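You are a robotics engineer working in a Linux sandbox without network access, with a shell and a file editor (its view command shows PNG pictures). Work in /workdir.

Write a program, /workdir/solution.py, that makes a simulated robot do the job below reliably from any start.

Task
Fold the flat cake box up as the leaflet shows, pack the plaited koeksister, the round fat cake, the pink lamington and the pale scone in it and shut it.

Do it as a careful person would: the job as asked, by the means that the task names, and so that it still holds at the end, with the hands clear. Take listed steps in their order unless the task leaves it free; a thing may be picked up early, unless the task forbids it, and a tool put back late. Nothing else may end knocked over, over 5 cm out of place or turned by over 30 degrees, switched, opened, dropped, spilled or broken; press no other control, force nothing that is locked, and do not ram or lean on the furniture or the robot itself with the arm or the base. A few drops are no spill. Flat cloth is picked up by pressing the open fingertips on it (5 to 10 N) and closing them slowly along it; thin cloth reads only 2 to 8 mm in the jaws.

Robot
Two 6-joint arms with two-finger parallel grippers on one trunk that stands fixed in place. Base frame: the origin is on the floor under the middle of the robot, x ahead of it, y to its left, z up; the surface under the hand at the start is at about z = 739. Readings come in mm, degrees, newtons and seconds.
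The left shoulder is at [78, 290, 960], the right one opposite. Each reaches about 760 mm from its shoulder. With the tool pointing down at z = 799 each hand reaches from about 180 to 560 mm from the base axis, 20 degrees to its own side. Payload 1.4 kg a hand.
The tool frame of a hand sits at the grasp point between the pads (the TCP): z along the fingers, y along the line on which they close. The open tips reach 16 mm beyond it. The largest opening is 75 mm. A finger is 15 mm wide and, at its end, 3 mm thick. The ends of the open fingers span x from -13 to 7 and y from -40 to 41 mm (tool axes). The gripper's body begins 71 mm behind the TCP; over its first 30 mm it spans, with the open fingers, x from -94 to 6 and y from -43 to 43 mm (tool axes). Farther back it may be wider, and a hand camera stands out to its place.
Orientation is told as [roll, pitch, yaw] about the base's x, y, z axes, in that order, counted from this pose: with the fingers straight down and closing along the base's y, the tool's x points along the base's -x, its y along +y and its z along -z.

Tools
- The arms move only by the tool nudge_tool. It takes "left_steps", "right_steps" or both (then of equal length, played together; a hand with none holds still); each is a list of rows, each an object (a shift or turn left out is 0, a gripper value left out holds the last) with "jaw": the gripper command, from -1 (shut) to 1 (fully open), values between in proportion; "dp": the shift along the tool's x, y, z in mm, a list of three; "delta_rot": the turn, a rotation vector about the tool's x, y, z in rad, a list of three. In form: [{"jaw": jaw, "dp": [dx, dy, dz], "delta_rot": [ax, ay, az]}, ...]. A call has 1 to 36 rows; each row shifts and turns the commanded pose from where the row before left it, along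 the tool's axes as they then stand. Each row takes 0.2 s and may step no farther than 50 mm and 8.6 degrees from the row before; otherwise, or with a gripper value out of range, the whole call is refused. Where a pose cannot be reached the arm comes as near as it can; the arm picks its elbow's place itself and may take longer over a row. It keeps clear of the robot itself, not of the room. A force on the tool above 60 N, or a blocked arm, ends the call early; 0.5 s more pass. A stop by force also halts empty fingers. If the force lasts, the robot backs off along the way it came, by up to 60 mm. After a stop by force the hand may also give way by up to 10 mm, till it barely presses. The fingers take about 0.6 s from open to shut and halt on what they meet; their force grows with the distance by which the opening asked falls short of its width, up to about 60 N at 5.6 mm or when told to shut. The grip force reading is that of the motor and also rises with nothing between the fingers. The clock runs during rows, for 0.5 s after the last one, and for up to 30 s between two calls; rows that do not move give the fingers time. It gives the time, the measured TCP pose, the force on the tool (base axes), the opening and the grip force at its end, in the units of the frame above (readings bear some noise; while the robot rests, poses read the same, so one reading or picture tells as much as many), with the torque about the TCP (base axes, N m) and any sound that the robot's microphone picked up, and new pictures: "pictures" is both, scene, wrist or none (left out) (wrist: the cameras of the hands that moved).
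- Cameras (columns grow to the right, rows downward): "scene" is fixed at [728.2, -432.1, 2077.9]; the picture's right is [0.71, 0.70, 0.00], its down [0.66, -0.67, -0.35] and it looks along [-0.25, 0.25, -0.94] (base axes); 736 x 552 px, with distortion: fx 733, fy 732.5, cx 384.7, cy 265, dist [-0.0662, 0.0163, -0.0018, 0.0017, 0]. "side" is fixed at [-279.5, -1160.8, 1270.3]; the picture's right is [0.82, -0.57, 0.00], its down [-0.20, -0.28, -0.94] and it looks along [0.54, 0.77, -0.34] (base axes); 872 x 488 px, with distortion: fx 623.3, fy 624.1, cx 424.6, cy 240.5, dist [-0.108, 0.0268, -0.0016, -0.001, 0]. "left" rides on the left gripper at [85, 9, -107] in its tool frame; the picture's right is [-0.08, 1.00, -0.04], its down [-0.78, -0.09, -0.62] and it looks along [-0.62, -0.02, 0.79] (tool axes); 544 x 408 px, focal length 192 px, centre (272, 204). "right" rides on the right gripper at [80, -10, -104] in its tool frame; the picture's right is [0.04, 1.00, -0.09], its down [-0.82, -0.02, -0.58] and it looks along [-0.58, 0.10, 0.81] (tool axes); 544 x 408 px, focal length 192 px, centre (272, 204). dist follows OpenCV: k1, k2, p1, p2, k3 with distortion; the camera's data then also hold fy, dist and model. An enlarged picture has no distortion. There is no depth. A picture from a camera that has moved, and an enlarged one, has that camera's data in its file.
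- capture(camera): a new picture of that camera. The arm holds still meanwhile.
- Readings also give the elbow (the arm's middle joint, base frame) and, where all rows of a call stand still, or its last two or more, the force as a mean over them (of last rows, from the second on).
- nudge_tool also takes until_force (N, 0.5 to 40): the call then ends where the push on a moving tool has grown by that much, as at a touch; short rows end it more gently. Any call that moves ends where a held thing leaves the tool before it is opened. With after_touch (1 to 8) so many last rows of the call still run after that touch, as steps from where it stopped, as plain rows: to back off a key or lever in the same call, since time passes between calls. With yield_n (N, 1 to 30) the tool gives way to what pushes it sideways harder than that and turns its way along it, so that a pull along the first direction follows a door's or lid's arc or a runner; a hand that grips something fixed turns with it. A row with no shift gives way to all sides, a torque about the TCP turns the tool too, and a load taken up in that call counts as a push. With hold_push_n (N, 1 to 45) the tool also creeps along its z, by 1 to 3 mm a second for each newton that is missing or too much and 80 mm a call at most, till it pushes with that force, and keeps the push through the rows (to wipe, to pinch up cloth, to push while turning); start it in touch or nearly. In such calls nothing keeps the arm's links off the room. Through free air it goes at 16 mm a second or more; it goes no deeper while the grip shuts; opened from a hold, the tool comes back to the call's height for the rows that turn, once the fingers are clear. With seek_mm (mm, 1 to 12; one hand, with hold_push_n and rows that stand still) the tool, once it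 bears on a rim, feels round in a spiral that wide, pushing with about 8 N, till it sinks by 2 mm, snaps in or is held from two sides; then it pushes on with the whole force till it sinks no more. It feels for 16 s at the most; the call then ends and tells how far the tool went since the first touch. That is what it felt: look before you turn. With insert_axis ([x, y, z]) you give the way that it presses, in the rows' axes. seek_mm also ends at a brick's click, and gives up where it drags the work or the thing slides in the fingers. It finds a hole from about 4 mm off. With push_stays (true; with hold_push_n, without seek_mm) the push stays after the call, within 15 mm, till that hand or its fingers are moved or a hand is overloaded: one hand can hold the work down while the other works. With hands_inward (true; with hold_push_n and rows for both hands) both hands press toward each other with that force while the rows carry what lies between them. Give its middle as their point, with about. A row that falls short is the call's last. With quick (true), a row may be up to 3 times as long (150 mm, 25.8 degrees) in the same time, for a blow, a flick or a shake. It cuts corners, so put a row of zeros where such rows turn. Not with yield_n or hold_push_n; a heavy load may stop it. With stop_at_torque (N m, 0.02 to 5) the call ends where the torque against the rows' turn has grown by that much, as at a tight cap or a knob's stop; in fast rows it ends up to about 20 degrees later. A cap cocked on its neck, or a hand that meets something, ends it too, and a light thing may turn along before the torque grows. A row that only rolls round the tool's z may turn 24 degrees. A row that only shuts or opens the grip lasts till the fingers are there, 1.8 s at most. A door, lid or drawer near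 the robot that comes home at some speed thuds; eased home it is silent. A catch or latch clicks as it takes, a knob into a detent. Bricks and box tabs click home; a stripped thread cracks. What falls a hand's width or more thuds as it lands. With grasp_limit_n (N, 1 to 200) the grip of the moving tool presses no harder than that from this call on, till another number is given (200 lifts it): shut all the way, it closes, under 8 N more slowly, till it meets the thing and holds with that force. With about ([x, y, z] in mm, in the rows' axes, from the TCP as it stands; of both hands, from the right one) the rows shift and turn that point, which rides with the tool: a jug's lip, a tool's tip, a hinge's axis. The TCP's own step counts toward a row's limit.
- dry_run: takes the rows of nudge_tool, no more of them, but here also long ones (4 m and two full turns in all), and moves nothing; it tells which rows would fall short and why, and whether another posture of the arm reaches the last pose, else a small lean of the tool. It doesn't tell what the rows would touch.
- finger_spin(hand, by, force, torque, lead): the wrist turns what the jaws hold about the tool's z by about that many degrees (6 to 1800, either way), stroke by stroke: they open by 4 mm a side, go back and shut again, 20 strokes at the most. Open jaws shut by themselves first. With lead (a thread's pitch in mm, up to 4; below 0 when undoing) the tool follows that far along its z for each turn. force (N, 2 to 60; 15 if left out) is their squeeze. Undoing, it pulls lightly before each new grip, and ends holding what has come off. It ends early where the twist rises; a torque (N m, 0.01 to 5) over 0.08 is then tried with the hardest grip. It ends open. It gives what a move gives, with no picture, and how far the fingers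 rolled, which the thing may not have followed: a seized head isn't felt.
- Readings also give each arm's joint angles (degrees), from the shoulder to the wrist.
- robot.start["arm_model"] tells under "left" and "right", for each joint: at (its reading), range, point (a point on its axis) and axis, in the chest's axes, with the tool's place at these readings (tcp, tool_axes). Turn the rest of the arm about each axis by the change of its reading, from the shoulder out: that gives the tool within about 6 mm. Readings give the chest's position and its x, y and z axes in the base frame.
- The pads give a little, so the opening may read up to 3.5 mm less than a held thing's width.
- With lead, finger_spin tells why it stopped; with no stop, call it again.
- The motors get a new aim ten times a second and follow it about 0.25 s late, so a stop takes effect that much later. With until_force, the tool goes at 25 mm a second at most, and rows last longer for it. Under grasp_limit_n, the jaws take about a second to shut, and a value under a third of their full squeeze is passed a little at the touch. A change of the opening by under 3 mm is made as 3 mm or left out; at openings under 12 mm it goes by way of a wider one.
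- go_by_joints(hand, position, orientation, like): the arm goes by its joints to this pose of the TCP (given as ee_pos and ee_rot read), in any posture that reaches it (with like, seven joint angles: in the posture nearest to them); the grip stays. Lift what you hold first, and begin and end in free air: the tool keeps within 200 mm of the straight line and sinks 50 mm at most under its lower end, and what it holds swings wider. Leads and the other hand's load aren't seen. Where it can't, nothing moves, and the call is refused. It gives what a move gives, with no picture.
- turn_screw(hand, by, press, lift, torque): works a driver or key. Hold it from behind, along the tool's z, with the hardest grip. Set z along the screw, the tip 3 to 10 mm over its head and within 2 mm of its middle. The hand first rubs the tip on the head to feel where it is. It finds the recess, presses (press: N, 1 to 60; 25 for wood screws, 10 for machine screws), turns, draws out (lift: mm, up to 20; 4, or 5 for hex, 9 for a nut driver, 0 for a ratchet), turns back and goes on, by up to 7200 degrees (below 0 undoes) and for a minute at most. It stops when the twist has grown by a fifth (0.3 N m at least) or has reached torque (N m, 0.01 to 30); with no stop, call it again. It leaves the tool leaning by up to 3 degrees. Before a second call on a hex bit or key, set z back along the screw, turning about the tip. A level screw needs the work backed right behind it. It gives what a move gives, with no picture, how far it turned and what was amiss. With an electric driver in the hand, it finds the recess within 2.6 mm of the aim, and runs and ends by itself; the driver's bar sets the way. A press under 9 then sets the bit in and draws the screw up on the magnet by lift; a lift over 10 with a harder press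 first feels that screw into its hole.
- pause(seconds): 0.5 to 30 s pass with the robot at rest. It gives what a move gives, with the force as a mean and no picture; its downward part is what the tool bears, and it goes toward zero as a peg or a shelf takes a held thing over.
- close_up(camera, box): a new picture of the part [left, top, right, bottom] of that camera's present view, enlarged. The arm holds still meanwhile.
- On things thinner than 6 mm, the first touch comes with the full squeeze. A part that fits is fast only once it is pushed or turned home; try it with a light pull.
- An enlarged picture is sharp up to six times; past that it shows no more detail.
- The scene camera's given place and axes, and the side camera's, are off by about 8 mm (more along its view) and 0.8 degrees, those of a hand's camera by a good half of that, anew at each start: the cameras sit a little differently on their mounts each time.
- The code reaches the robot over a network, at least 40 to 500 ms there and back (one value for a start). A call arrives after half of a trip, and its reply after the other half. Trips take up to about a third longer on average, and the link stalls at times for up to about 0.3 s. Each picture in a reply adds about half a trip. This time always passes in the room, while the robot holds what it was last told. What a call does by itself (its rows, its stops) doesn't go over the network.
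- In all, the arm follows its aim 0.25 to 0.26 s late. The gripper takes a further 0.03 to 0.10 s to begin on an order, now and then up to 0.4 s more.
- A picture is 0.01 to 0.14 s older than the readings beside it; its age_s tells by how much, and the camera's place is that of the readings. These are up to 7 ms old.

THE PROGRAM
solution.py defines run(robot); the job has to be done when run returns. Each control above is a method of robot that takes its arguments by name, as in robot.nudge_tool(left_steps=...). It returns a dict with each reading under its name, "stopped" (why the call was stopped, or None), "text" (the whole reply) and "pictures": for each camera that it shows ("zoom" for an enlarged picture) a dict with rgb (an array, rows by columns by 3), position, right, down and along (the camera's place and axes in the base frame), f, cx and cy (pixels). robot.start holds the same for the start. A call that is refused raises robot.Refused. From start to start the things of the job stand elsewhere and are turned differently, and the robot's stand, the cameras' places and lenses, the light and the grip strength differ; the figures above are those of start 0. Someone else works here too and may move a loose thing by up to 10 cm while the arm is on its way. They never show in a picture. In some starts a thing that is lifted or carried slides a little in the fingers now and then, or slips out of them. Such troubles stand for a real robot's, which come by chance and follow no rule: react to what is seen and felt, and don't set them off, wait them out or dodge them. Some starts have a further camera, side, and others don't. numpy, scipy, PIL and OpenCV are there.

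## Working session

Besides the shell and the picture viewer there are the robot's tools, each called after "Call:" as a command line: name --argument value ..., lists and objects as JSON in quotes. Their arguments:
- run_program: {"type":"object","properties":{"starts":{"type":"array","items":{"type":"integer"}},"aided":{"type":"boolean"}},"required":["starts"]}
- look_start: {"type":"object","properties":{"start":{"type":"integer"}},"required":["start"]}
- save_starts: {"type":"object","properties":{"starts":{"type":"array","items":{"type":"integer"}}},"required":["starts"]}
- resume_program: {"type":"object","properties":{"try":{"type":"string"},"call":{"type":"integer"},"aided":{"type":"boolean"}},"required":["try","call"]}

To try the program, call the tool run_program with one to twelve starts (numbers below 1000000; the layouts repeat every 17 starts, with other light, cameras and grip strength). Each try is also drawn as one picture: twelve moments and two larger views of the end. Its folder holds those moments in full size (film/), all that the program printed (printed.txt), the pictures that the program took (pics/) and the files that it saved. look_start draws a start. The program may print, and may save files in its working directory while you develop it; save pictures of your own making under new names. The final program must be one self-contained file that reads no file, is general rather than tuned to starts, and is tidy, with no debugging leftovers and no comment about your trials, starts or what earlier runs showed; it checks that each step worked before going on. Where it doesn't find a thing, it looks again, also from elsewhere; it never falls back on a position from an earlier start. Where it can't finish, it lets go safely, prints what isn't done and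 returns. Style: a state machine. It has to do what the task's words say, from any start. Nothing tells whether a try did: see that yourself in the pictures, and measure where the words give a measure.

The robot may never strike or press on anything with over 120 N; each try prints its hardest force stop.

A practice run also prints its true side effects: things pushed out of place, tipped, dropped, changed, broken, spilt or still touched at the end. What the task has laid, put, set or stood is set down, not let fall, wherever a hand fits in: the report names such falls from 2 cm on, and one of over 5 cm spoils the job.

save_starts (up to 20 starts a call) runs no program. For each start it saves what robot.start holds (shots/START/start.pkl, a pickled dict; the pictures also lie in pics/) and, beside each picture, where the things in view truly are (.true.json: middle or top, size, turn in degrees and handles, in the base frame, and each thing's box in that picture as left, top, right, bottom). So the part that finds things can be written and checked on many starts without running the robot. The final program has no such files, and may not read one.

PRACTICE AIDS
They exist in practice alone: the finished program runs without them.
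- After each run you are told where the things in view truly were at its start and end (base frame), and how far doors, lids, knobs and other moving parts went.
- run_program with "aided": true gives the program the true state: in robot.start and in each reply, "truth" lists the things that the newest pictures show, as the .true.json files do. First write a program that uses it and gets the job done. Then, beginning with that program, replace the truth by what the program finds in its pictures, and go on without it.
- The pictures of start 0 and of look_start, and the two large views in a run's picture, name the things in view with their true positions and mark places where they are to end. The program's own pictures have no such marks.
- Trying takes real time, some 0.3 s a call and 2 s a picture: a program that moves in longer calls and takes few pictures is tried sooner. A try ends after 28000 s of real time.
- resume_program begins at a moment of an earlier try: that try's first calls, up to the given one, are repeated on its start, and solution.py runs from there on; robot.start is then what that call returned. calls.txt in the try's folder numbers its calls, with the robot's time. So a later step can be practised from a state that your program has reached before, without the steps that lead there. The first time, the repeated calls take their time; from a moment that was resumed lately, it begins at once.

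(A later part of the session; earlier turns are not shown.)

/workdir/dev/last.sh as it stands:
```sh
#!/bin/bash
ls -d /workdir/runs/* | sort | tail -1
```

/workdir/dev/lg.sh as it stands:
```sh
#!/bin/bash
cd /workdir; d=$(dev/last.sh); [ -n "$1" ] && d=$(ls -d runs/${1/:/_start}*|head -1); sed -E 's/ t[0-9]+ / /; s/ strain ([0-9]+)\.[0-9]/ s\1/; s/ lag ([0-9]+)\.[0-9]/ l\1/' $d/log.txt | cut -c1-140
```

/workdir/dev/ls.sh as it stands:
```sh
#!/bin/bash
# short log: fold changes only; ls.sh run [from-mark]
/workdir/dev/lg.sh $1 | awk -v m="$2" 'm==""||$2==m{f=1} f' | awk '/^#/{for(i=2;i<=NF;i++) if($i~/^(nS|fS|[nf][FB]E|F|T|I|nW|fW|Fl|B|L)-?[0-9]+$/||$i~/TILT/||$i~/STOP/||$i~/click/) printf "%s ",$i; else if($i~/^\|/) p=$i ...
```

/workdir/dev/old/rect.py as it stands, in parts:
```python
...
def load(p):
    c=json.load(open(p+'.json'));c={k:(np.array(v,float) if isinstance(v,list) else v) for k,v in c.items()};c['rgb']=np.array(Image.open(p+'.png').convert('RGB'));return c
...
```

```bash
cd /workdir; for s in 0 1 2; do echo "#### $s"; dev/ls.sh 057:$s | cut -c1-330 | grep -v '^fit\|^blank' | tail -32; done
```

```text
#### 0
[14.0] fS84 fS46 |361,-237 y-2 == fold_sides2 79
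[14.0] fS111 fS139 fFE-6 fBE-6 fS77 fFE-0 fBE-0  == fold_sides3 89
place [ 417.2 -236.1  738. ] -6.0
[14.0] fS83 fS77 |406,-229 y-5 == fold_sides4 98
[14.0] fS97 fS129 fS144 fFE-20 fBE-20 fS159 fFE-73 fBE-73 fS93 fFE-38 fBE-38  == fold_sides5 109
[11.3] nS8 nS52 nS26 |404,-229 y-5 == fold_sides6 120
[12.9] nS82 nS45 |403,-228 y-5 == fold_sides7 130
[14.0] nS122 nS139 nFE-6 nBE-6 nS77 nFE-0 nBE-0 |403,-228 y-5 == fold_sides8 140
[14.0] nS96 nS129 nS145 nFE-22 nBE-22 nS160 nFE-76 nBE-76 nS93 nFE-39 nBE-39 |403,-228 y-5 == fold_sides9 151
 == fold_sides 151
fS89 fBE-16 fS88 fBE28 fBE70 fBE114 fS90 fBE157 fS89 fBE93 |404,-226 y-5 == fold_ears1 165
nS90 nBE-14 nBE28 nBE71 nBE114 nBE158 TILT1 nBE93 |400,-224 y-5 == fold_ears2 179
nFE-15 nFE28 nFE70 nFE114 nFE158 TILT1 nFE93 |397,-224 y-5 == fold_ears3 193
fFE-30 fFE-2 fFE38 fFE78 fS90 fFE117 fFE154 fFE92 |395,-226 y-3 == fold_ears4 207
 == fold_ears 207
[1.8] T4 I3 T34 I16 nS92 nFE95 T32 nFE92 fFE91 T13 I2 nS91 nFE90 |394,-228 y-3 == fold_front1 218
[2.8] T40 I18 nS92 nFE89 T18 I4 nS91 fS91 nFE88 |392,-229 y-3 == fold_front2 228
[3.2] T50 I21 T25 I7  == fold_front3 238
[3.0] T63 I25 T60 T31 I10 |392,-228 y-3 == fold_front4 248
[2.1] T68 I28 T122 I21 T65 I14 |392,-227 y-3 == fold_front5 258
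[9.8] T68 I15 F49 T85 F18 T65 |392,-226 y-3 == fold_front6 268
[9.8] F70 T71 I14 F35 T65 |392,-225 y-3 == fold_front7 278
[10.0] T66 F91 T43 I6 nFE112 fFE112 F50 T57 I11 nFE93 fFE91 |392,-224 y-3 == fold_front8 288
place [ 425.8 -131.   738. ] -4.0
[1.3] nS90 TILT1 |415,-125 y-4 == fold_front9 297
pin 21.2
[0.4] F54 F63 F79 TILT1 F84 F86 F89 F90 T60 I12 T69 I13 T93 I19 fFE92 T98 I37 nFE92 fFE91 STOP:stopped TROUBLE the left arm stopped: stopped in row 2 (left hand): the held thing left the tool; the commanded pose is now the measured one
|415,-124 y-4 == fold_front10 312
F52 T65 I16 nFE90 fFE89 pin 21.2
[-1.7] F54 F64 F78 F84 TILT1 F90 nFE91 fFE91 F90 T68 T90 I20 T98 I34 I58 TILT3 B3 fFE90 TILT2 nFE90 B2 ridge 24.0 [60.  75.5 57. ] [-2.6 -8.3 -4.8]
F90 I60 TILT2 T97 I62 B0 F52 T66 I35 |411,-124 y-3 == fold_front11 359
 == end 359
#### 1
tray 7.6 leaf 8.1
W [-22.7  14.8  -7.5] -0.5
|426,-342 y8 == look_over 4
 == learn_right 30
 == learn_left1 45
 == learn_left 54
[14.0] nS8 nS48 nS20 |429,-342 y8 == fold_sides1 65
[14.0] nS75 nS40 |427,-343 y8 == fold_sides2 75
[12.8] nS44 nS85 nS136 nFE-2 nBE-2 nS137 nFE-5 nBE-5 nS77 nFE-1 nBE-1 |425,-343 y8 == fold_sides3 86
place [ 380.5 -219.5  740. ] 0.0
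[12.5] nS84 nS77 |399,-235 y0 == fold_sides4 95
[14.0] nS96 nS129 nS150 nFE-31 nBE-32 nS160 nFE-75 nBE-75 nS93 nFE-37 nBE-37 |400,-235 y0 == fold_sides5 106
[14.0] fS8 fS4 |402,-236 y0 == fold_sides6 117
[14.0] fS12 fS10 |405,-236 y0 == fold_sides7 128
[14.0] fS55 nS92 fS52 fS25 |397,-237 y0 == fold_sides8 138
[14.0] fS91 fS129 fS69 |396,-237 y0 == fold_sides9 148
[14.0] fS98 fS132 fS148 fFE-26 fBE-26 fS152 fFE-39 fBE-40 fS89 fFE-18 fBE-18 |397,-237 y0 == fold_sides10 159
[14.0] fS114 fS140 fS154 fFE-54 fBE-54 fS161 fFE-79 fBE-79 fS96 fFE-44 fBE-44 |398,-237 y0 == fold_sides11 170
 == fold_sides 170
fBE-42 fS89 fBE-16 fBE26 fBE69 fBE113 fS90 fBE154 fBE92 |398,-234 y-2 == fold_ears1 184
nS89 nBE-16 fBE91 TILT2 B2 nS90 nBE23 TILT1 B1 nS92 nBE66 B0 nBE102 nBE146 TILT1 nBE82 |376,-219 y9 == fold_ears2 198
place [ 380.5 -219.5  740. ] 0.0
[14.0] nS90 TILT1 nS89 |403,-235 y0 == fold_ears3 207
nBE81 nBE100 nBE119 nS90 nBE138 nBE157 nBE93 nS89 |402,-235 y0 == fold_ears4 221
nFE-15 TILT1 F1 B-1 nS90 nFE28 B-0 nS91 nFE71 nFE114 nFE158 nS90 TILT1 nFE94 |399,-236 y0 == fold_ears5 235
fFE-37 fS89 fFE-7 fFE33 fS90 fFE74 fS91 fFE115 fS90 nFE93 fFE138 fFE76 |420,-263 y17 == fold_ears6 249
place [ 380.5 -219.5  740. ] 0.0
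[12.5] TILT1 nS89 F0 |402,-238 y0 == fold_ears7 258
fFE95 fFE116 fFE136 fFE149 fFE86 fS89 |408,-251 y6 == fold_ears8 272
 == end 272
#### 2
tray 7.1 leaf 8.9
W [ 6.4 21.8 -1.8] -0.6
|440,-336 y20 == look_over 4
 == learn_right 31
 == learn_left 55
[14.0] nS8 nS1 |439,-338 y20 == fold_sides1 66
[14.0] nS9 nS6 |440,-338 y20 == fold_sides2 77
[14.0] nS14 nS19 |443,-338 y20 == fold_sides3 88
[14.0] nS72 nS65 nS34 |455,-336 y19 == fold_sides4 98
[14.0] nS45 nS66 nS84 nS137 nFE-2 nBE-2 nFE-6 nBE-6 nS78 nFE-1 nBE-1 |461,-336 y20 == fold_sides5 110
place [ 439.7 -233.4  742.7] 0.0
[14.0] nS84 nS78 |428,-259 y0 == fold_sides6 119
[14.0] nS96 nS126 nS147 nFE-24 nBE-24 nS156 nFE-55 nBE-56 nS90 nFE-28 nBE-28 |429,-259 y0 == fold_sides7 130
[14.0] fS8 fS0 |428,-259 y0 == fold_sides8 141
[14.0] fS8 fS5 |430,-259 y0 == fold_sides9 152
[14.0] fS13 fS5 |432,-260 y-1 == fold_sides10 163
[14.0] fS7 fS15 fS8 |426,-260 y-1 == fold_sides11 174
[14.0] nS111 nS138 nS155 nFE-58 nBE-58 nS161 nFE-78 nBE-78 nS96 nFE-43 nBE-43 |428,-260 y-1 == fold_sides12 185
[14.0] fS9 |422,-261 y-1 == fold_sides13 195
[14.0] |418,-262 y-1 == fold_sides14 205
 == end 205
```

```bash
cd /workdir; dev/lg.sh 057:2 | awk '/== learn_left/{f=1} f' | awk '/== fold_sides4/{exit} {print}'; echo ....; dev/lg.sh 057:2 | awk '/== fold_sides7/{f=1} f' | awk '/== fold_sides11/{exit} {print}'
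```

```text
== learn_left 55 cpu 6.2
stance near side 14.0 [-86.5   0.    0. ] [10. -0.  0.]
#56 r[-109 0 23] F[0 1 0] w75
#57 r[-110 3 -2] F[-1 1 24] w75
#58 r[-103 4 -1] F[0 1 22] w62 g8 |439,-337 y20
#59 r[-103 5 2] F[-4 1 21] w62 g6 nS8
#60 r[-93 5 14] F[-8 3 21] w36 |440,-337 y20 nS1
#61 |439,-338 y20
#62 r[-115 3 38] F[5 -2 -1] w75
#63 r[-95 184 191] F[4 -1 2] w75
== fold_sides1 66 cpu 6.8
stance near side 14.0 [-86.5   0.    0. ] [10. -0.  0.]
#67 r[-108 1 25] F[0 -2 1] w75
#68 r[-110 2 -2] F[0 2 22] w74
#69 r[-105 3 -1] F[2 -1 19] w60 g9 |438,-338 y20
#70 r[-104 4 2] F[-4 0 21] w59 g8 nS9
#71 r[-88 3 8] F[4 -4 17] w16 |440,-338 y20 nS6
#72 t126
#73 r[-118 2 40] F[3 0 2] w75
#74 r[-96 183 190] F[4 1 3] w75
== fold_sides2 77 cpu 7.2
stance near side 14.0 [-86.5   0.    0. ] [10. -0.  0.]
#78 r[-109 1 28] F[-3 3 0] w75
#79 r[-109 1 -2] F[0 2 22] w75
#80 r[-102 3 -1] F[1 -1 22] w63 g9 |438,-339 y20
#81 r[-102 4 2] F[-4 0 22] w63 g7 nS14
#82 r[-105 4 19] F[-11 2 21] w48 |444,-338 y20 nS19
#83 |443,-338 y20
#84 r[-120 3 43] F[4 -3 -2] w75
#85 r[-98 186 190] F[4 2 3] w75
== fold_sides3 88 cpu 7.6
stance near side 14.0 [-86.5   0.    0. ] [10. -0.  0.]
#89 r[-104 2 38] F[-1 1 0] w75
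#90 r[-103 2 -2] F[1 -1 20] w74
#91 r[-100 4 -1] F[2 -3 20] w64 g8 |442,-339 y20
#92 r[-97 5 20] F[-3 -2 18] w49 g2 |446,-338 y20 nS72
#93 (r w43 g10) |455,-336 y19 nS65
#94 r[-124 1 54] F[-1 2 -2] w75 nS34
#95 r[-113 186 189] F[2 0 0] w75
....
== fold_sides7 130 cpu 9.0
stance far side 14.0 [86.5  0.   0. ] [-10.   0.   0.]
#131 r[112 -1 20] F[12 0 -2] w75
#132 r[112 1 -1] F[-7 -1 21] w74
#133 r[108 -1 -1] F[-9 0 21] w59 g16 |430,-259 y0
#134 r[109 0 3] F[2 -1 20] w57 g6 fS8
#135 r[82 -2 0] F[6 1 16] w0 |429,-259 y0 fS0
#136 t250
#137 r[121 2 38] F[-11 -2 1] w74 |428,-259 y0
#138 r[-142 61 265] F[1 0 -2] w74
== fold_sides8 141 cpu 9.4
stance far side 14.0 [86.5  0.   0. ] [-10.   0.   0.]
#142 r[112 0 24] F[8 2 -2] w74
#143 r[112 1 -1] F[0 0 21] w74
#144 r[108 1 0] F[0 1 20] w62 g12 |430,-259 y0
#145 r[108 2 3] F[2 0 20] w61 g10 fS8
#146 r[93 2 15] F[8 -2 15] w44 fS5
#147 t272
#148 r[114 2 41] F[6 -1 -2] w75
#149 r[-142 62 266] F[2 1 1] w75
== fold_sides9 152 cpu 9.7
stance far side 14.0 [86.5  0.   0. ] [-10.   0.   0.]
#153 r[111 2 27] F[-7 1 1] w75
#154 r[113 3 -1] F[0 0 20] w74
#155 r[107 4 0] F[1 -1 20] w62 g10 |431,-259 y0
#156 r[107 3 3] F[2 0 22] w61 g8 fS13
#157 r[92 3 13] F[4 1 20] w40 fS5
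#158 |432,-260 y-1
#159 r[114 4 42] F[-6 0 -1] w75
#160 r[-148 60 263] F[-2 0 -3] w75
== fold_sides10 163 cpu 10.1
stance far side 14.0 [86.5  0.   0. ] [-10.   0.   0.]
#164 r[114 4 30] F[5 0 0] w75
#165 r[112 4 -1] F[-8 0 21] w74
#166 r[107 4 0] F[2 0 20] w61 g8 |434,-260 y-1 fS7
#167 r[108 2 3] F[6 1 19] w58 g7 fS15
#168 r[100 3 13] F[10 1 14] w37 |428,-260 y-1 fS8
#169 |427,-260 y-1
#170 r[125 1 42] F[-6 0 -1] w75 |426,-260 y-1
#171 r[-141 60 262] F[5 2 3] w75
```

```bash
cd /workdir; dev/lg.sh 057:0 | awk '/== learn_left /{f=1} f' | awk '/== fold_sides1 /{exit} {print}'; dev/lg.sh 057:0 | awk '/== fold_sides5 /{f=1} f' | awk '/== fold_sides6 /{exit} {print}'; echo; dev/lg.sh 057:1 | awk '/== fold_sides5 /{f=1} f' | awk '/== fold_sides8 /{exit} {print}'
```

```text
== learn_left 58 cpu 6.1
stance far side 14.0 [86.5  0.   0. ] [-10.   0.   0.]
#59 r[109 1 24] F[-3 1 1] w75
#60 r[108 3 1] F[-3 0 22] w74
#61 r[107 4 1] F[-4 -1 22] w61 g23
#62 r[108 3 5] F[3 1 20] w61 g11 fS8
#63 r[98 6 20] F[4 0 23] w56 g7 fS50
#64 (r w56 g7)
#65 r[112 2 36] F[-8 0 0] w75 fS25
#66 r[-132 2 197] F[1 0 1] w75
== fold_sides5 109 cpu 8.3
stance near side 11.3 [-86.5  25.    0. ] [-10.   0.   0.]
#110 r[-113 23 22] F[0 -2 3] w75
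#111 r[-110 25 1] F[1 1 20] w74
#112 r[-104 25 2] F[0 1 22] w63 g7 |404,-229 y-5
#113 r[-103 24 5] F[-4 -1 21] w61 g11 nS8
#114 r[-100 22 25] F[-10 -2 23] w56 g8 nS52
#115 (r w56 g8)
#116 r[-118 24 38] F[5 4 -3] w75 nS26
#117 r[-156 -87 200] F[0 1 -3] w75

== fold_sides5 106 cpu 8.3
stance far side 14.0 [86.5 -0.   0. ] [-10.   0.   0.]
#107 r[109 0 22] F[-3 -1 0] w75
#108 r[109 1 2] F[-7 -1 22] w74
#109 r[105 1 2] F[-2 -1 22] w60 g8 |402,-235 y0
#110 r[105 1 5] F[4 0 22] w60 g6 fS8
#111 r[91 1 13] F[1 0 23] w38 |401,-236 y0 fS4
#112 |402,-236 y0
#113 r[113 1 37] F[-9 0 1] w75
#114 r[-138 40 188] F[2 1 2] w75
== fold_sides6 117 cpu 8.6
stance far side 14.0 [86.5 -0.   0. ] [-10.   0.   0.]
#118 r[110 2 25] F[8 1 -1] w75
#119 r[109 2 2] F[-2 -2 23] w74
#120 r[104 1 2] F[2 0 22] w63 g14 |404,-236 y0
#121 r[103 4 5] F[3 0 23] w62 g12 fS12
#122 r[88 2 15] F[0 -2 25] w44 fS10
#123 |405,-236 y0
#124 r[106 2 39] F[-10 0 1] w74
#125 r[-140 41 188] F[1 2 1] w74
== fold_sides7 128 cpu 9.0
stance far side 14.0 [86.5  0.   0. ] [-10.   0.   0.]
#129 r[107 1 31] F[-12 1 1] w74
#130 r[107 2 1] F[-5 0 24] w74
#131 r[104 2 2] F[2 -1 22] w64 g8 |406,-236 y0
#132 r[101 2 19] F[8 0 18] w50 g6 |400,-237 y0 fS55
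#133 (r w46 g9) |397,-237 y0 nS92 fS52
#134 r[124 1 45] F[-11 1 0] w75 fS25
#135 r[-131 43 188] F[-1 -3 -1] w75
```

```bash
cd /workdir; for s in 5 8 12; do echo "#### $s"; dev/ls.sh 057:$s | cut -c1-300 | grep -v '^fit\|^blank\|^ == learn\|^tray\|^W' ; done
```

```text
#### 5
|360,-262 y-6 == look_over 4
[-2.4] nS8 nS48 nS46 nS22 |361,-262 y-7 == fold_sides1 70
[3.7] nS80 nS44 |360,-262 y-7 == fold_sides2 80
[9.5] nS49 nS127 nS140 nFE-7 nBE-7 nS78 nFE-0 nBE-0 |356,-261 y-7 == fold_sides3 90
place [ 401.6 -335.6  741.4] 0.0
[14.0] nS84 nS78 |398,-332 y0 == fold_sides4 99
[14.0] nS98 nS131 nS145 nFE-24 nBE-24 nS161 nFE-77 nBE-77 nS94 nFE-39 nBE-39 |399,-332 y0 == fold_sides5 110
[14.0] fS9 fS12 |401,-332 y0 == fold_sides6 121
[14.0] fS61 nS93 fS53 fS27 |390,-334 y0 == fold_sides7 131
[14.0] fS85 fS83 fS46 |392,-334 y0 == fold_sides8 141
[14.0] fS58 fS80 fS88 fS137 fFE-4 fBE-4 fS142 fFE-14 fBE-14 fS80 fFE1 fBE1 |395,-334 y0 == fold_sides9 153
[14.0] fS98 fS129 fS148 fFE-27 fBE-27 fS160 fFE-74 fBE-74 fS93 fFE-37 fBE-37 |395,-334 y0 == fold_sides10 164
 == fold_sides 164
fBE-33 fS89 fBE-6 fBE34 fBE75 fBE116 fBE154 fBE92 |394,-331 y-1 == fold_ears1 178
nS89 nBE-16 fBE91 nBE28 nBE70 nBE113 nBE157 nBE91 |386,-325 y1 == fold_ears2 192
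nFE-38 nFE-16 nFE27 nFE70 nFE113 nFE156 TILT1 nFE92 |381,-326 y-1 == fold_ears3 206
place [ 401.6 -335.6  741.4] 0.0
[14.0] |402,-333 y0 == fold_ears4 215
fFE-16 fFE27 fFE70 fFE113 fFE156 fFE92 |404,-335 y1 == fold_ears5 229
 == fold_ears 229
[2.8] T4 I3 T26 I26 fS92 fFE95 T10 I10 |405,-332 y1 == fold_front1 240
[6.1] fFE93 T24 I34 fFE92 T10 I15 |407,-329 y1 == fold_front2 250
[4.7] T20 I51 T16 I52 T11 I26 |408,-331 y1 == fold_front3 260
[3.0] T15 I66 T12 I35 |411,-328 y1 == fold_front4 270
[3.3] T23 I92 fBE90 T9 I129 T11 I72 |417,-331 y2 == fold_front5 280
[9.9] F6 T14 I78 F42 T22 I84 F14 T12 I72 fFE88 |416,-332 y2 == fold_front6 291
[14.0] F58 T19 I73 F29 T12 I72 |417,-331 y2 == fold_front7 301
[14.0] F81 I55 fFE89 F44 I62 |418,-327 y1 == fold_front8 311
place [ 397.3 -230.6  741.4] -4.0
[11.0] TILT1 nS88 |398,-229 y-4 == fold_front9 320
pin 12.4
[3.2] TILT1 F45 F53 B1 F70 F76 F79 F83 T10 I70 B-0 F53 T14 I106 STOP:stopped TROUBLE the left arm stopped: stopped in row 1 (left hand): the held thing left the tool; the commanded pose is now the measured one
|398,-234 y-3 == fold_front10 332
F45 T12 I72 pin 12.4
[-0.3] TILT1 F46 F57 F74 TILT1 F81 F82 F88 F90 fFE91 F90 I76 T16 I97 T19 I116 T30 I131 nS89 nFE90 T31 TILT1 T51 I125 T55 I123 TILT1 ridge 21.3 [60.  75.5 57. ] [-2.6 -8.4 -4.8]
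T56 T45 I125 TILT1 T52 I123 T70 I110 fFE90 F52 T41 I77 nFE88 |390,-238 y-3 == fold_front11 379
 == end 379
#### 8
|509,-290 y-26 == look_over 4
[12.5] nS7 nS50 nS24 |510,-289 y-26 == fold_sides1 74
[11.3] nS89 nS134 nS72 |514,-289 y-26 == fold_sides2 84
place [ 435.4 -240.   744.3] 0.0
[14.0] nS84 nS72 |421,-247 y-1 == fold_sides3 93
[14.0] nS96 nS129 nS148 nFE-26 nBE-26 nS161 nFE-77 nBE-77 nS93 nFE-38 nBE-38 |422,-247 y-1 == fold_sides4 104
[14.0] fS9 fS50 fS25 |423,-247 y-1 == fold_sides5 115
[14.0] fS82 fS45  == fold_sides6 125
[14.0] fS54 fS84 fS136 fFE-2 fBE-2 fS141 fFE-10 fBE-10 fS79 fFE0 fBE0 |424,-247 y-1 == fold_sides7 136
[14.0] fS98 fS128 fS147 fFE-22 fBE-22 fS160 fFE-76 fBE-76 fS93 fFE-37 fBE-37 |420,-248 y-1 == fold_sides8 147
 == fold_sides 147
fS89 fBE-16 fBE27 fS88 fBE70 fBE114 fS89 fBE150 fS88 fBE88 |425,-239 y-6 == fold_ears1 161
nS90 nBE-15 nBE28 nBE70 nBE114 nBE158 TILT1 nBE93 |418,-236 y-6 == fold_ears2 175
nFE-15 nFE28 nFE71 nFE114 nFE158 nFE94 |414,-235 y-6 == fold_ears3 189
fFE-29 fFE-2 fFE38 fFE77 fS89 fFE117 fFE152 fS88 fFE91 |411,-238 y-3 == fold_ears4 203
 == fold_ears 203
[0.6] T4 I4 T7 I5 nS91 nFE88 fFE86 nS90 nFE86 nS92 fS89 nFE88 fFE87 |409,-243 y-4 == fold_front1 214
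[1.6] T10 I7 nS91 nFE86 fFE86 |409,-241 y-4 == fold_front2 224
[1.8] T29 I31 T26 I29 nFE84 T9 I11 fS91 |408,-247 y-4 == fold_front3 234
[3.0] T25 I40 nBE92 T10 I18 fS92 |408,-250 y-4 == fold_front4 244
[3.0] T17 I57 T11 I30 |407,-249 y-4 == fold_front5 254
[2.9] T24 I109 T21 I125 T12 I70 |407,-248 y-4 == fold_front6 264
[14.0] T13 I75 F7 F47 T20 I78 nS89 fS91 nFE86 fFE88 F21 T12 I70  == fold_front7 275
[14.0] F54 T18 I74 F27 T12 I70 |407,-247 y-4 == fold_front8 285
[14.0] F71 nFE88 fFE89 F38  == fold_front9 295
[11.7] F36 F90 T8 I44 nFE90 fFE90 F49 T9 I62 |407,-246 y-4 == fold_front10 305
place [ 432.4 -152.8  744.3] 0.0
[9.5] |423,-164 y-1 == fold_front11 314
 == end 314
#### 12
|463,-175 y17 == look_over 4
[14.0] nS8 nS50 nS24 |464,-174 y17 == fold_sides1 69
[12.0] nS82 nS44 |472,-170 y18 == fold_sides2 79
[6.7] nS114 nS136 nFE-3 nBE-3 nS75 nFE-1 nBE-1 |470,-171 y19 == fold_sides3 89
place [ 441.7 -224.6  738.1] 0.0
[14.0] nS84 nS75 |429,-235 y1 == fold_sides4 98
[14.0] nS97 nS128 nS145 nFE-21 nBE-21 nS160 nFE-74 nBE-74 nS91 nFE-35 nBE-35  == fold_sides5 109
[14.0] fS8 fS52 fS25 |430,-234 y1 == fold_sides6 120
[14.0] fS68 fS67 fS37 |414,-236 y1 == fold_sides7 130
place [ 441.7 -224.6  738.1] 0.0
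[14.0] |430,-236 y1 == fold_sides8 139
[14.0] nS110 nS138 nS160 nFE-74 nBE-74 nFE-76 nBE-76 nS95 nFE-42 nBE-42  == fold_sides9 150
[14.0] fS97 fS128 fS66 |432,-236 y1 == fold_sides10 160
[14.0] fS96 fS134 fS144 fFE-20 fBE-20 fS147 fFE-30 fBE-30 fS87 fFE-14 fBE-14 |433,-236 y1 == fold_sides11 171
[14.0] fS108 fS139 fS148 fFE-34 fBE-34 fS160 fFE-76 fBE-76 fS95 fFE-41 fBE-41 |433,-237 y1 == fold_sides12 182
 == fold_sides 182
fS89 fBE-16 fBE27 fBE70 fBE113 fBE156 TILT1 fS87 fBE91 |435,-233 y-1 == fold_ears1 196
nS89 nBE-16 nBE27 nBE69 nBE112 nBE156 TILT1 nBE91 |426,-227 y1 == fold_ears2 210
nFE-39 nFE-15 nS88 nFE27 nFE70 TILT1 nFE113 TILT1 F1 B-1 nFE157 TILT1 TILT1 nFE91 B-0 |417,-231 y-1 == fold_ears3 224
place [ 441.7 -224.6  738.1] 0.0
[14.0] |429,-237 y0 == fold_ears4 233
fFE-37 F0 fFE-8 fFE33 fFE74 fS89 fFE115 fFE151 fFE88 |435,-245 y5 == fold_ears5 247
 == fold_ears 247
[0.9] T4 I3 T10 I45 T9 I46 T1 I22 fS88 |435,-243 y5 == fold_front1 258
[0.8] T2 I73 fS90 fFE89 T0 I65 nS90 nFE84 I35 nS91 nFE86 |437,-258 y6 == fold_front2 268
[1.5] I36 T7 I134 fS92 fFE92 T1 I139 I78 |441,-257 y7 == fold_front3 279
[11.4] T2 I87 F6 fFE89 F43 T5 I95 nS90 nFE87 fBE90 F10 T0 I74 |440,-259 y7 == fold_front4 290
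[14.0] I76 F55 T3 I88 F27 T1 I78 |440,-259 y7 == fold_front5 300
[14.0] nBE90 F79 I66 nFE89 F77 T0 I67 F39 I73 |440,-256 y7 == fold_front6 310
[12.2] F38 I75 I76 F90 T-1 I51 F49 I69 nFE90 |439,-255 y6 == fold_front7 321
place [ 443.4 -119.6  738.1] 0.0
[0.8] |434,-135 y0 == fold_front8 330
pin 20.8
[10.7] TILT1 F50 F61 F73 TILT1 F80 B1 F84 I75 F59 T0 I107 F55 T2 I109 STOP:stopped TROUBLE the left arm stopped: stopped in row 2 (left hand): the held thing left the tool; the commanded pose is now the measured one
|436,-139 y0 == fold_front9 343
F49 I79 pin 20.8
[10.7] F51 F62 F75 F82 F83 F90 I87 fFE90 F90 T5 I108 T7 I131 T17 I138 TILT1 T39 I130 TILT1 T44 I128 T48 I126 ridge 26.4 [60.  75.5 57. ] [-5.6 -7.5 -3.6]
T52 I125 B-0 T41 T45 I126 T47 I125 T50 I124 T65 I115 F52 T37 I82 nFE89 fFE89 |426,-139 y0 == fold_front10 390
pin 20.7
[9.8] F54 F61 F78 F82 F89 F87 nFE90 F79 F84 T39 I88 F86 T43 I99 F90 T54 I120 L1 TILT1 T55 L-0 TILT1 T62 I117 fFE90 ridge 22.2 [45.  75.5 57. ] [-5.5 -8.1 -2. ]
T51 I118 TILT1 T55 I123 T56 I122 T58 I121 F52 T37 I82 nFE89 fFE89 |419,-140 y0 == fold_front11 430
 == end 430
```

```bash
cd /workdir; dev/lg.sh 057:12 | awk '/== fold_front8 /{f=1} f' | awk '/== fold_front10 /{exit} {print}'
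```

```text
== fold_front8 330 cpu 17.1
pin 20.8
#331 r[26 -152 77] F[-3 0 1] w74
#332 r[24 -114 4] F[-5 0 14] w74
stance front 10.7 [-50.   81.5   0. ] [-8.  0. -6.]
#333 l[-69 125 72] F[-3 1 6] w75
#334 l[-56 110 65] F[-1 2 3] w75 s1 l1
#335 l[-45 97 56] F[-2 2 2] w75 s1 l0
#336 l[-46 84 61] F[0 3 -4] w75 |434,-135 y0 TILT1 F50 s4 l3
#337 l[-46 74 61] F[-1 2 -2] w75 |434,-135 y0 F61 s9 l6
#338 l[-46 63 60] F[-1 3 -1] w75 F73 s14 l6
#339 l[-46 58 62] F[-3 4 0] w75 |434,-135 y0 TILT1 F80 s14 l0
#340 l[-46 58 62] F[-1 3 1] w75 B1 s14 l0
#341 l[-46 62 57] F[2 -2 1] w63 g2 |434,-135 y0 F84 I75 s14 l0
#342 l[-47 79 47] F[-2 5 5] w51 g7 |435,-139 y0 F59 T0 I107 s23 l9
#343 l[-46 83 47] F[0 0 0] w51 g3 |436,-139 y0 F55 T2 I109 STOP:stopped in row 2 (left hand): the held thing left the tool;
TROUBLE the left arm stopped: stopped in row 2 (left hand): the held thing left the tool; the commanded pose is now the measured one
== fold_front9 343 cpu 17.4
#344 l[-67 100 106] F[6 -5 -2] w74 F49 I79
#345 r[19 -130 65] F[0 0 -1] w74
#346 r[-145 -262 200] F[2 0 1] w74
#347 l[-153 358 202] F[0 0 -2] w74
pin 20.8
#351 r[23 -155 73] F[1 -1 0] w74
#352 r[24 -120 3] F[-4 0 17] w74
stance front 10.7 [-50.   81.5   0. ] [-8.  0. -6.]
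#353 l[-70 126 71] F[0 -1 1] w74
#354 l[-58 110 65] F[-2 2 1] w74 s2 l0
#355 l[-46 95 59] F[-1 3 2] w74 s0 l2
#356 l[-46 84 61] F[0 1 -5] w74 F51 s4 l4
#357 l[-46 74 61] F[0 3 -3] w75 F62 s9 l5
#358 l[-46 62 60] F[-3 7 1] w75 F75 s14 l5
#359 l[-46 58 64] F[-3 7 0] w75 g1 F82 s13 l0
#360 l[-46 57 62] F[0 3 2] w75 F83 s13 l1
#361 l[-46 59 58] F[-1 1 2] w62 F90 s11 l2
#362 l[-45 64 54] F[0 2 2] w51 |436,-139 y1 s8 l3
#363 l[-44 64 49] F[-2 4 5] w45 I87 fFE90 s6 l7
#364 l[-40 64 39] F[-4 8 5] w39 F90 T5 I108 s10 l8
#365 l[-39 69 32] F[-5 10 9] w27 g2 |436,-140 y1 T7 I131 s16 l7
#366 l[-38 71 31] F[0 2 7] w18 g11 T17 I138
#367 (l w18 g10) r[19 -153 73] F[-6 2 -2] w74
#368 l[-38 74 29] F[-1 2 0] w12 g27 |428,-135 y0 TILT1 T39 I130
#369 l[-37 77 29] F[3 -6 -1] w10 g28 |426,-138 y-1 TILT1 T44 I128 s0 l0
#370 l[-38 76 28] F[0 2 0] w10 g27 |428,-137 y0 T48 I126 s1 l0
ridge 26.4 [60.  75.5 57. ] [-5.6 -7.5 -3.6]
#371 (l w9 g26) r[70 73 74] F[-11 -4 0] w0 g42 |427,-137 y-1 T52 I125 B-0
#372 l[-39 73 30] F[-1 2 0] w14 g2 |427,-135 y-1 T41
#373 l[-39 76 31] F[-1 0 0] w12 g8 |428,-138 y-1 T45 I126
#374 (l w12 g8) r[62 74 63] F[-10 -4 0] w0 g43 s10 l6
#375 (l w12 g8) r[67 75 61] F[-4 0 0] w0 g43 s9 l0
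#376 (l w11 g7) r[68 75 54] F[2 0 2] w0 g43 |427,-138 y-1
#377 (l w12 g8) r[68 76 54] F[-1 -1 9] w0 g43
#378 (l w11 g7) r[70 75 54] F[1 1 16] w0 g43 |427,-138 y0 T47 I125
#379 (l w11 g4) r[70 75 53] F[1 -1 22] w0 g42 T50 I124
#380 (l w8 g22) r[67 75 51] F[-1 -1 27] w0 g43 |428,-138 y0 T65 I115
#381 (l w8 g22) r[65 75 46] F[0 0 29] w0 g43
#382 (l w8 g23) r[65 75 46] F[-2 -2 32] w0 g43
#383 (l w8 g23) r[65 76 46] F[2 1 36] w0 g43
#384 (l w8 g23) r[64 73 74] F[2 0 -3] w0 g43
#385 l[-37 89 83] F[2 -5 -4] w50 |426,-139 y0 F52 T37 I82 nFE89 fFE89
#386 r[-137 -261 200] F[1 0 1] w75
#387 l[-142 358 203] F[1 -1 0] w75
```

```bash
cd /workdir; dev/lg.sh 057:0 | awk '/== fold_front9 /{f=1} f' | awk '/== fold_front11 /{exit} {print}'
```

```text
== fold_front9 297 cpu 15.4
pin 21.2
#298 r[23 -153 75] F[-1 1 0] w75
#299 r[22 -117 3] F[1 0 14] w75
stance front 0.4 [-50.   81.5   0. ] [-8.7  0.  -5. ]
#300 l[-67 127 71] F[2 1 4] w75
#301 l[-53 110 66] F[-2 2 2] w75 s1 l3
#302 l[-46 96 56] F[-3 1 2] w75 s1 l1
#303 l[-44 82 58] F[0 2 -4] w75 F54 s5 l4
#304 l[-45 73 60] F[2 1 -5] w75 F63 s9 l5
#305 l[-44 62 59] F[-4 4 -1] w75 F79 s14 l5
#306 l[-45 58 62] F[-1 5 -2] w75 |415,-125 y-4 TILT1 F84 s13 l0
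#307 l[-45 56 62] F[1 4 -1] w75 F86 s12 l0
#308 l[-45 61 57] F[0 1 2] w62 |415,-125 y-4 F89 s12 l1
#309 l[-46 64 52] F[0 2 2] w51 F90 T60 I12 s10 l2
#310 l[-45 64 49] F[-3 7 2] w47 T69 I13 s9 l7
#311 l[-42 66 37] F[-8 8 6] w37 g3 T93 I19 fFE92 s13 l5
#312 l[-40 70 32] F[1 1 1] w28 g7 |415,-124 y-4 T98 I37 nFE92 fFE91 STOP:stopped in row 2 (left hand): the held thing left the tool;
TROUBLE the left arm stopped: stopped in row 2 (left hand): the held thing left the tool; the commanded pose is now the measured one
== fold_front10 312 cpu 15.6
#313 l[-59 79 92] F[4 -4 -2] w75 |413,-125 y-4 F52 T65 I16 nFE90
#314 r[25 -133 67] F[1 0 -2] w75
#315 r[-107 -288 198] F[3 -4 4] w75 fFE89
#316 l[-138 334 190] F[0 1 -1] w75
pin 21.2
#320 r[26 -156 71] F[-8 1 0] w75
#321 r[22 -118 3] F[-5 -1 17] w75
stance front -1.7 [-50.   81.5   0. ] [-8.7  0.  -5. ]
#322 l[-66 122 72] F[-1 0 2] w75
#323 l[-54 110 69] F[-4 5 5] w75 s2 l4
#324 l[-46 95 54] F[-2 2 4] w75 s1 l2
#325 l[-46 81 60] F[1 3 -7] w75 F54 s3 l3
#326 l[-47 73 59] F[-4 3 0] w75 F64 s8 l6
#327 l[-46 61 59] F[-5 4 0] w75 F78 s12 l4
#328 l[-46 57 61] F[-6 6 4] w75 F84 s12 l1
#329 l[-46 57 61] F[-1 3 1] w75 |413,-125 y-4 TILT1 s12 l0
#330 l[-46 60 56] F[-2 3 3] w62 |413,-125 y-4 F90 nFE91 s11 l1
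#331 l[-46 63 52] F[-2 2 3] w51 fFE91 s9 l2
#332 l[-45 64 46] F[-4 5 5] w47 F90 T68 s5 l6
#333 l[-42 66 36] F[-3 6 8] w38 T90 I20 s7 l6
#334 l[-41 68 32] F[-8 10 11] w29 g4 T98 I34 s12 l8
#335 l[-41 71 31] F[-2 3 10] w18 g9 I58
#336 (l w18 g10) r[24 -154 74] F[6 1 -3] w75
#337 l[-41 71 34] F[-1 4 2] w18 g26 |413,-125 y-3 TILT3 B3 fFE90
#338 l[-41 72 33] F[-3 6 4] w18 g25 |413,-126 y-3 TILT2 nFE90 s18 l8
#339 l[-41 72 32] F[-1 2 6] w17 g30 B2 s23 l7
ridge 24.0 [60.  75.5 57. ] [-2.6 -8.3 -4.8]
#340 (l w17 g29) r[61 75 71] F[-5 -2 0] w0 g44 F90 I60
#341 l[-41 73 32] F[-1 2 4] w17 g28
#342 l[-40 72 33] F[0 1 3] w18 g9 |412,-125 y-3 TILT2
#343 (l w18 g9) r[62 73 65] F[6 4 2] w0 g43 s7 l0
#344 (l w18 g9) r[60 74 58] F[-10 -4 2] w0 g44 s8 l1
#345 (l w18 g9) r[61 74 52] F[-1 0 1] w0 g43 |412,-125 y-3 T97 I62 B0
#346 (l w18 g9) r[61 73 50] F[-3 -1 8] w0 g43
#347 (l w18 g10) r[61 75 51] F[-3 -1 15] w0 g43
#348 (l w18 g9) r[60 77 51] F[0 -1 20] w0 g44
#349 (l w18 g9) r[59 77 50] F[-1 0 25] w0 g44
#350 (l w18 g9) r[57 77 49] F[1 0 29] w0 g44
#351 (l w18 g10) r[56 78 47] F[-2 0 32] w0 g43
#352 (l w18 g10) r[56 80 47] F[-3 -1 35] w0 g43
#353 (l w18 g10) r[59 74 76] F[-3 -2 -2] w0 g44
#354 l[-44 88 81] F[5 -6 -1] w50 |411,-124 y-3 F52 T66 I35
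#355 r[-117 -86 196] F[0 0 1] w75
#356 l[-127 336 189] F[5 -4 2] w75
```

```bash
cd /workdir; dev/lg.sh 056:9 | head -42; dev/lg.sh 056:9 | tail -n +43 | grep -oE ' (T|I|F)[0-9]+' | tr -d '\n'; echo; dev/ls.sh 049:9 | tail -12 | cut -c1-200
```

```text
place [ 406.7 -149.3  739.6] -2.0
stance near side 14.0 [-86.5  -0.    0. ] [-9.4  0.  -3.4]
#339 r[-89 5 83] F[-4 -5 0] w44 |412,-132 y-25 F50 T7 I80 nS87 fS92 nFE92 fFE89 nBE88 fBE89
#340 r[-90 4 39] F[0 0 1] w44
#341 r[-89 4 38] F[0 0 0] w2 g34 |410,-132 y-25
#342 r[-88 3 37] F[0 0 -2] w2 g34 |402,-129 y-2
#343 r[-86 5 84] F[-1 -1 -5] w44 |402,-130 y-2
#344 r[-112 -274 205] F[1 2 -4] w75
== fold_front1 347 cpu 0.9
pin 20.3
#348 r[26 -152 78] F[-7 1 0] w75
#349 r[21 -115 5] F[-1 -1 14] w74
stance front 2.4 [-50.   81.5   0. ] [-8.7  0.  -5. ]
#350 l[-66 126 71] F[1 0 0] w75
#351 l[-56 111 66] F[-1 1 2] w75 s2 l1
#352 l[-45 95 57] F[-2 3 1] w75 s1 l0
#353 l[-44 83 59] F[-1 1 -2] w75 |402,-130 y-2 TILT1 F52 s5 l4
#354 l[-44 73 60] F[0 3 -6] w75 F63 s9 l4
#355 l[-45 63 58] F[-6 8 1] w75 |402,-130 y-2 F77 s14 l6
#356 l[-45 59 60] F[-1 2 0] w75 |401,-130 y-2 TILT1 F82 s15 l2
#357 l[-45 58 61] F[-1 3 4] w75 F84 s15 l1
#358 l[-45 60 56] F[-1 1 6] w62 |401,-130 y-2 F90 s15 l1
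#359 l[-45 64 52] F[-2 2 4] w51 g1 |401,-131 y-2 s12 l2
#360 l[-44 65 45] F[-5 7 3] w46 I88 s8 l4
#361 l[-42 66 35] F[-3 6 4] w37 T11 I111 s8 l4
#362 l[-41 70 27] F[0 1 6] w27 g1 T13 I131 nFE90 s8 l3
#363 l[-40 72 25] F[0 0 6] w17 g9 T32 I130 nS89
#364 (l w16 g7) r[26 -150 78] F[-4 1 -1] w75 T34
#365 l[-40 79 22] F[-1 2 0] w8 g27 |396,-128 y-2 T56 I123
#366 l[-40 78 22] F[0 -1 0] w8 g26 |395,-129 y-3 TILT1 s3 l1
#367 l[-40 78 21] F[2 -4 -1] w8 g26 |395,-130 y-3 T57 s4 l2
ridge 26.6 [60.  75.5 57. ] [-2.3 -8.4 -4.8]
#368 (l w8 g26) r[65 78 85] F[-5 -1 0] w0 g40 |395,-131 y-3 I122
#369 l[-40 76 21] F[1 -2 0] w13 g6 |395,-130 y-3 T46 I125
#370 l[-40 77 21] F[3 -2 0] w13 g5 |395,-131 y-3
#371 (l w13 g5) r[64 78 68] F[-1 0 1] w0 g40 s4 l1
#372 (l w13 g5) r[65 78 61] F[0 0 1] w0 g39 s3 l0
#373 (l w13 g6) r[64 78 59] F[-5 -2 1] w0 g40
#374 (l w12 g4) r[63 78 56] F[-3 -1 6] w0 g39 T48 I124
#375 (l w9 g5) r[62 78 56] F[5 0 15] w0 g39 |396,-131 y-3 T58 I120
#376 (l w9 g4) r[61 79 56] F[1 0 19] w0 g39 T60 I119
#377 (l w9 g4) r[61 78 55] F[0 0 24] w0 g39 |396,-131 y-2 T68 I112
 T81 I99 T91 I89 F89 T90
    self.rig.move(arm, [step for step in way if arm.joints(step)[1] > -5], 15, min(FULL_OPENING, arm.width + 25),
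    ~~~~~~~~~~~~~^^^^^^^^^^^^^^^^^^^^^^^^^^^^^^^^^^^^^^^^^^^^^^^^^^^^^^^^^^^^^^^^^^^^^^^^^^^^^^^^^^^^^^^^^^^^^^^^
                  grasp_limit_n=FULL_GRIP)
                  ^^^^^^^^^^^^^^^^^^^^^^^^
  File "solution.py", line 662, in move
    self.play(arm, stops[1:] or stops, speed, rest, **options)
    ~~~~~~~~~^^^^^^^^^^^^^^^^^^^^^^^^^^^^^^^^^^^^^^^^^^^^^^^^^
  File "solution.py", line 650, in play
    raise Trouble("the %s arm stopped: %s" % (arm.side, reply["stopped"] or "out of reach"))
<run_path>.Trouble: the right arm stopped: out of reach

|419,-126 y-25 == end 376
```

```bash
cd /workdir; python3 - <<'E'
import pickle,glob
r=pickle.load(open(glob.glob('runs/056_start9*')[0]+'/rec.pkl','rb'))
for k,v in r[-1]['truth'].items():
    if 'wall' in k or k=='flat cake box': print(v)
E
ls runs | tail -22; ls runs/057_start12*/ ; cat runs/057_start12*/calls.txt | head -3
```

```text
{'name': 'flat cake box', 'centre': [393.0, -127.0, 738.0], 'size': [173.0, 163.0, 3.0], 'yaw': 174.0, 'tilt': 0, 'foot_top_z': [737.0, 740.0], 'n': 617}
{'name': 'flat cake box front wall', 'centre': [402.0, -46.0, 764.0], 'moves': 'turns', 'axis': [0.99, -0.1, 0.0], 'pivot': [402.0, -46.0, 738.0], 'now': 89.4, 'shut_open': [90.0, 0.0], 'n': 617}
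{'name': 'flat cake box back wall', 'centre': [383.0, -231.0, 750.0], 'moves': 'turns', 'axis': [-0.99, 0.1, 0.0], 'pivot': [385.0, -209.0, 738.0], 'now': 28.0, 'shut_open': [90.0, 0.0], 'n': 617}
{'name': 'flat cake box wall top', 'centre': [401.0, -49.0, 789.0], 'moves': 'turns', 'axis': [0.99, -0.1, 0.0], 'pivot': [402.0, -46.0, 789.0], 'now': 89.7, 'shut_open': [90.0, 0.0], 'n': 617}
{'name': 'flat cake box inner wall', 'centre': [401.0, -53.0, 764.0], 'handles': [[401.0, -54.0, 747.0]], 'moves': 'turns', 'axis': [0.99, -0.1, 0.0], 'pivot': [401.0, -53.0, 789.0], 'now': 89.5, 'shut_open': [90.0, 0.0], 'n': 617}
047_start11
047_start12
047_start3
047_start5
047_start9
048_start1
048_start4
048_start9
049_start9
050_start9
051_start9
052_start9
053_start9
054_start9
055_start9
056_start9
057_start0
057_start1
057_start12
057_start2
057_start5
057_start8
calls.txt
film
film.png
log.txt
marks.pkl
pics
printed.txt
rec.pkl
solution.py
1 3.0 s nudge_tool
2 5.0 s nudge_tool
3 5.1 s capture
```

```bash
cd /workdir; dev/lg.sh 056:9 | sed -n 43,52p; echo; dev/lg.sh 055:9 | grep -A22 '^ridge' | tail -24; echo; dev/lg.sh 036 | grep -B14 -A6 click | cut -c1-120
```

```text
#378 (l w9 g6) r[60 78 53] F[-3 -1 28] w0 g39 T81 I99 !heard: click, click
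#379 l[-40 79 22] F[0 0 -1] w16 T91 I89
#380 r[67 78 86] F[6 1 -2] w0 g39 |395,-131 y-2 F89 T90
#381 l[-39 92 81] F[4 -5 -1] w50
#382 r[-106 -273 280] F[2 -1 0] w75
#383 l[-122 346 200] F[2 -1 1] w75
== fold_front2 386 cpu 1.6
== fold_front 386 cpu 1.6
stance far wing 14.0 [  82.3 -222.6    0. ] [-10.   0.   0.]
#387 r[105 -222 28] F[4 0 0] w65

ridge 26.6 [60.  75.5 57. ] [-2.3 -8.4 -4.8]
#368 (l w8 g27) r[63 77 81] F[-3 -2 0] w0 g43 I122
#369 l[-41 76 24] F[-3 5 0] w12 g4 |397,-130 y-3 TILT1 T47 I124
#370 l[-41 76 24] F[-1 1 0] w12 g4
#371 (l w12 g4) r[63 77 65] F[3 0 1] w0 g42 s2 l1
#372 (l w12 g5) r[63 76 60] F[-8 -3 0] w0 g42 s2 l1
#373 (l w12 g4) r[64 78 56] F[3 1 0] w0 g42 |397,-131 y-3 TILT1
#374 (l w12 g4) r[64 78 55] F[-2 -1 7] w0 g42
#375 (l w10 g6) r[63 78 57] F[2 1 14] w0 g42 |397,-131 y-2 T56 I121
#376 (l w9 g4) r[64 78 57] F[0 0 19] w0 g42 T58 I120
#377 (l w9 g4) r[60 79 55] F[0 0 24] w0 g42 |398,-131 y-2 T67 I113
#378 (l w10 g6) r[60 78 53] F[0 -1 28] w0 g43 T82 I99 !heard: click, click
#379 (l w10 g5) r[63 77 86] F[2 1 -1] w0 g42
#380 l[-41 92 83] F[3 -4 -1] w50 F90 T80
#381 r[-109 -274 279] F[4 -1 3] w75
#382 l[-125 347 199] F[0 -2 0] w75 B0
== fold_front2 385 cpu 1.8
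== fold_front 385 cpu 1.8
stance far wing 14.0 [  82.3 -222.6    0. ] [-10.   0.   0.]
#386 r[103 -222 25] F[-3 0 1] w65
#387 r[102 -221 1] F[-3 0 22] w64
#388 r[100 -221 1] F[0 -1 20] w52 g13 |398,-132 y-2
#389 r[100 -220 4] F[3 -1 21] w51 g12 fW8

#140 l[18 520 207] F[6 -2 3] w0 g43 |400,-208 y13 F52 T2 I76 nS90 fS87 nFE90 fFE85 nBE91 fBE91
stance front 14.0 [ 0.  81.5  0. ] [-10.   0.   0.]
#141 r[1 117 95] F[-1 -1 -1] w36
#142 r[2 111 69] F[3 1 2] w41 |400,-209 y13 F53 I88
#143 r[2 98 64] F[4 1 4] w49 |401,-211 y13 F66 T4 I95 fFE87
#144 r[2 88 55] F[-2 0 3] w52 |400,-212 y13 F75 T6 I104 fFE88
#145 r[2 80 38] F[-3 -1 2] w47 F88 T8 I120 fFE89
#146 r[1 76 28] F[-1 0 6] w31 |400,-208 y13 F90 T10 I135 fS88
#147 r[2 77 13] F[6 4 10] w15 g25 |399,-204 y13 TILT9 T33 I131 B-2
#148 r[2 77 25] F[7 4 6] w13 g26 |400,-206 y13 T42 I128 B-0 fS89
#149 r[2 79 24] F[3 4 6] w11 g26 |400,-208 y13 T55 I124
#150 r[2 80 23] F[3 4 10] w13 g34 |402,-215 y13 T66 I114
#151 r[1 82 22] F[-2 4 10] w18 g31 T77 I103
#152 r[2 83 23] F[-3 5 13] w22 g30 |402,-216 y13 TILT1 T80 I101 !heard: click, click
#153 r[2 85 23] F[4 0 6] w24 g7 |402,-216 y13
#154 r[1 96 30] F[1 0 1] w70 T78
#156 r[1 84 95] F[0 -1 -1] w70
== s6 156 cpu 0.6
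== end 156 cpu 0.6
```

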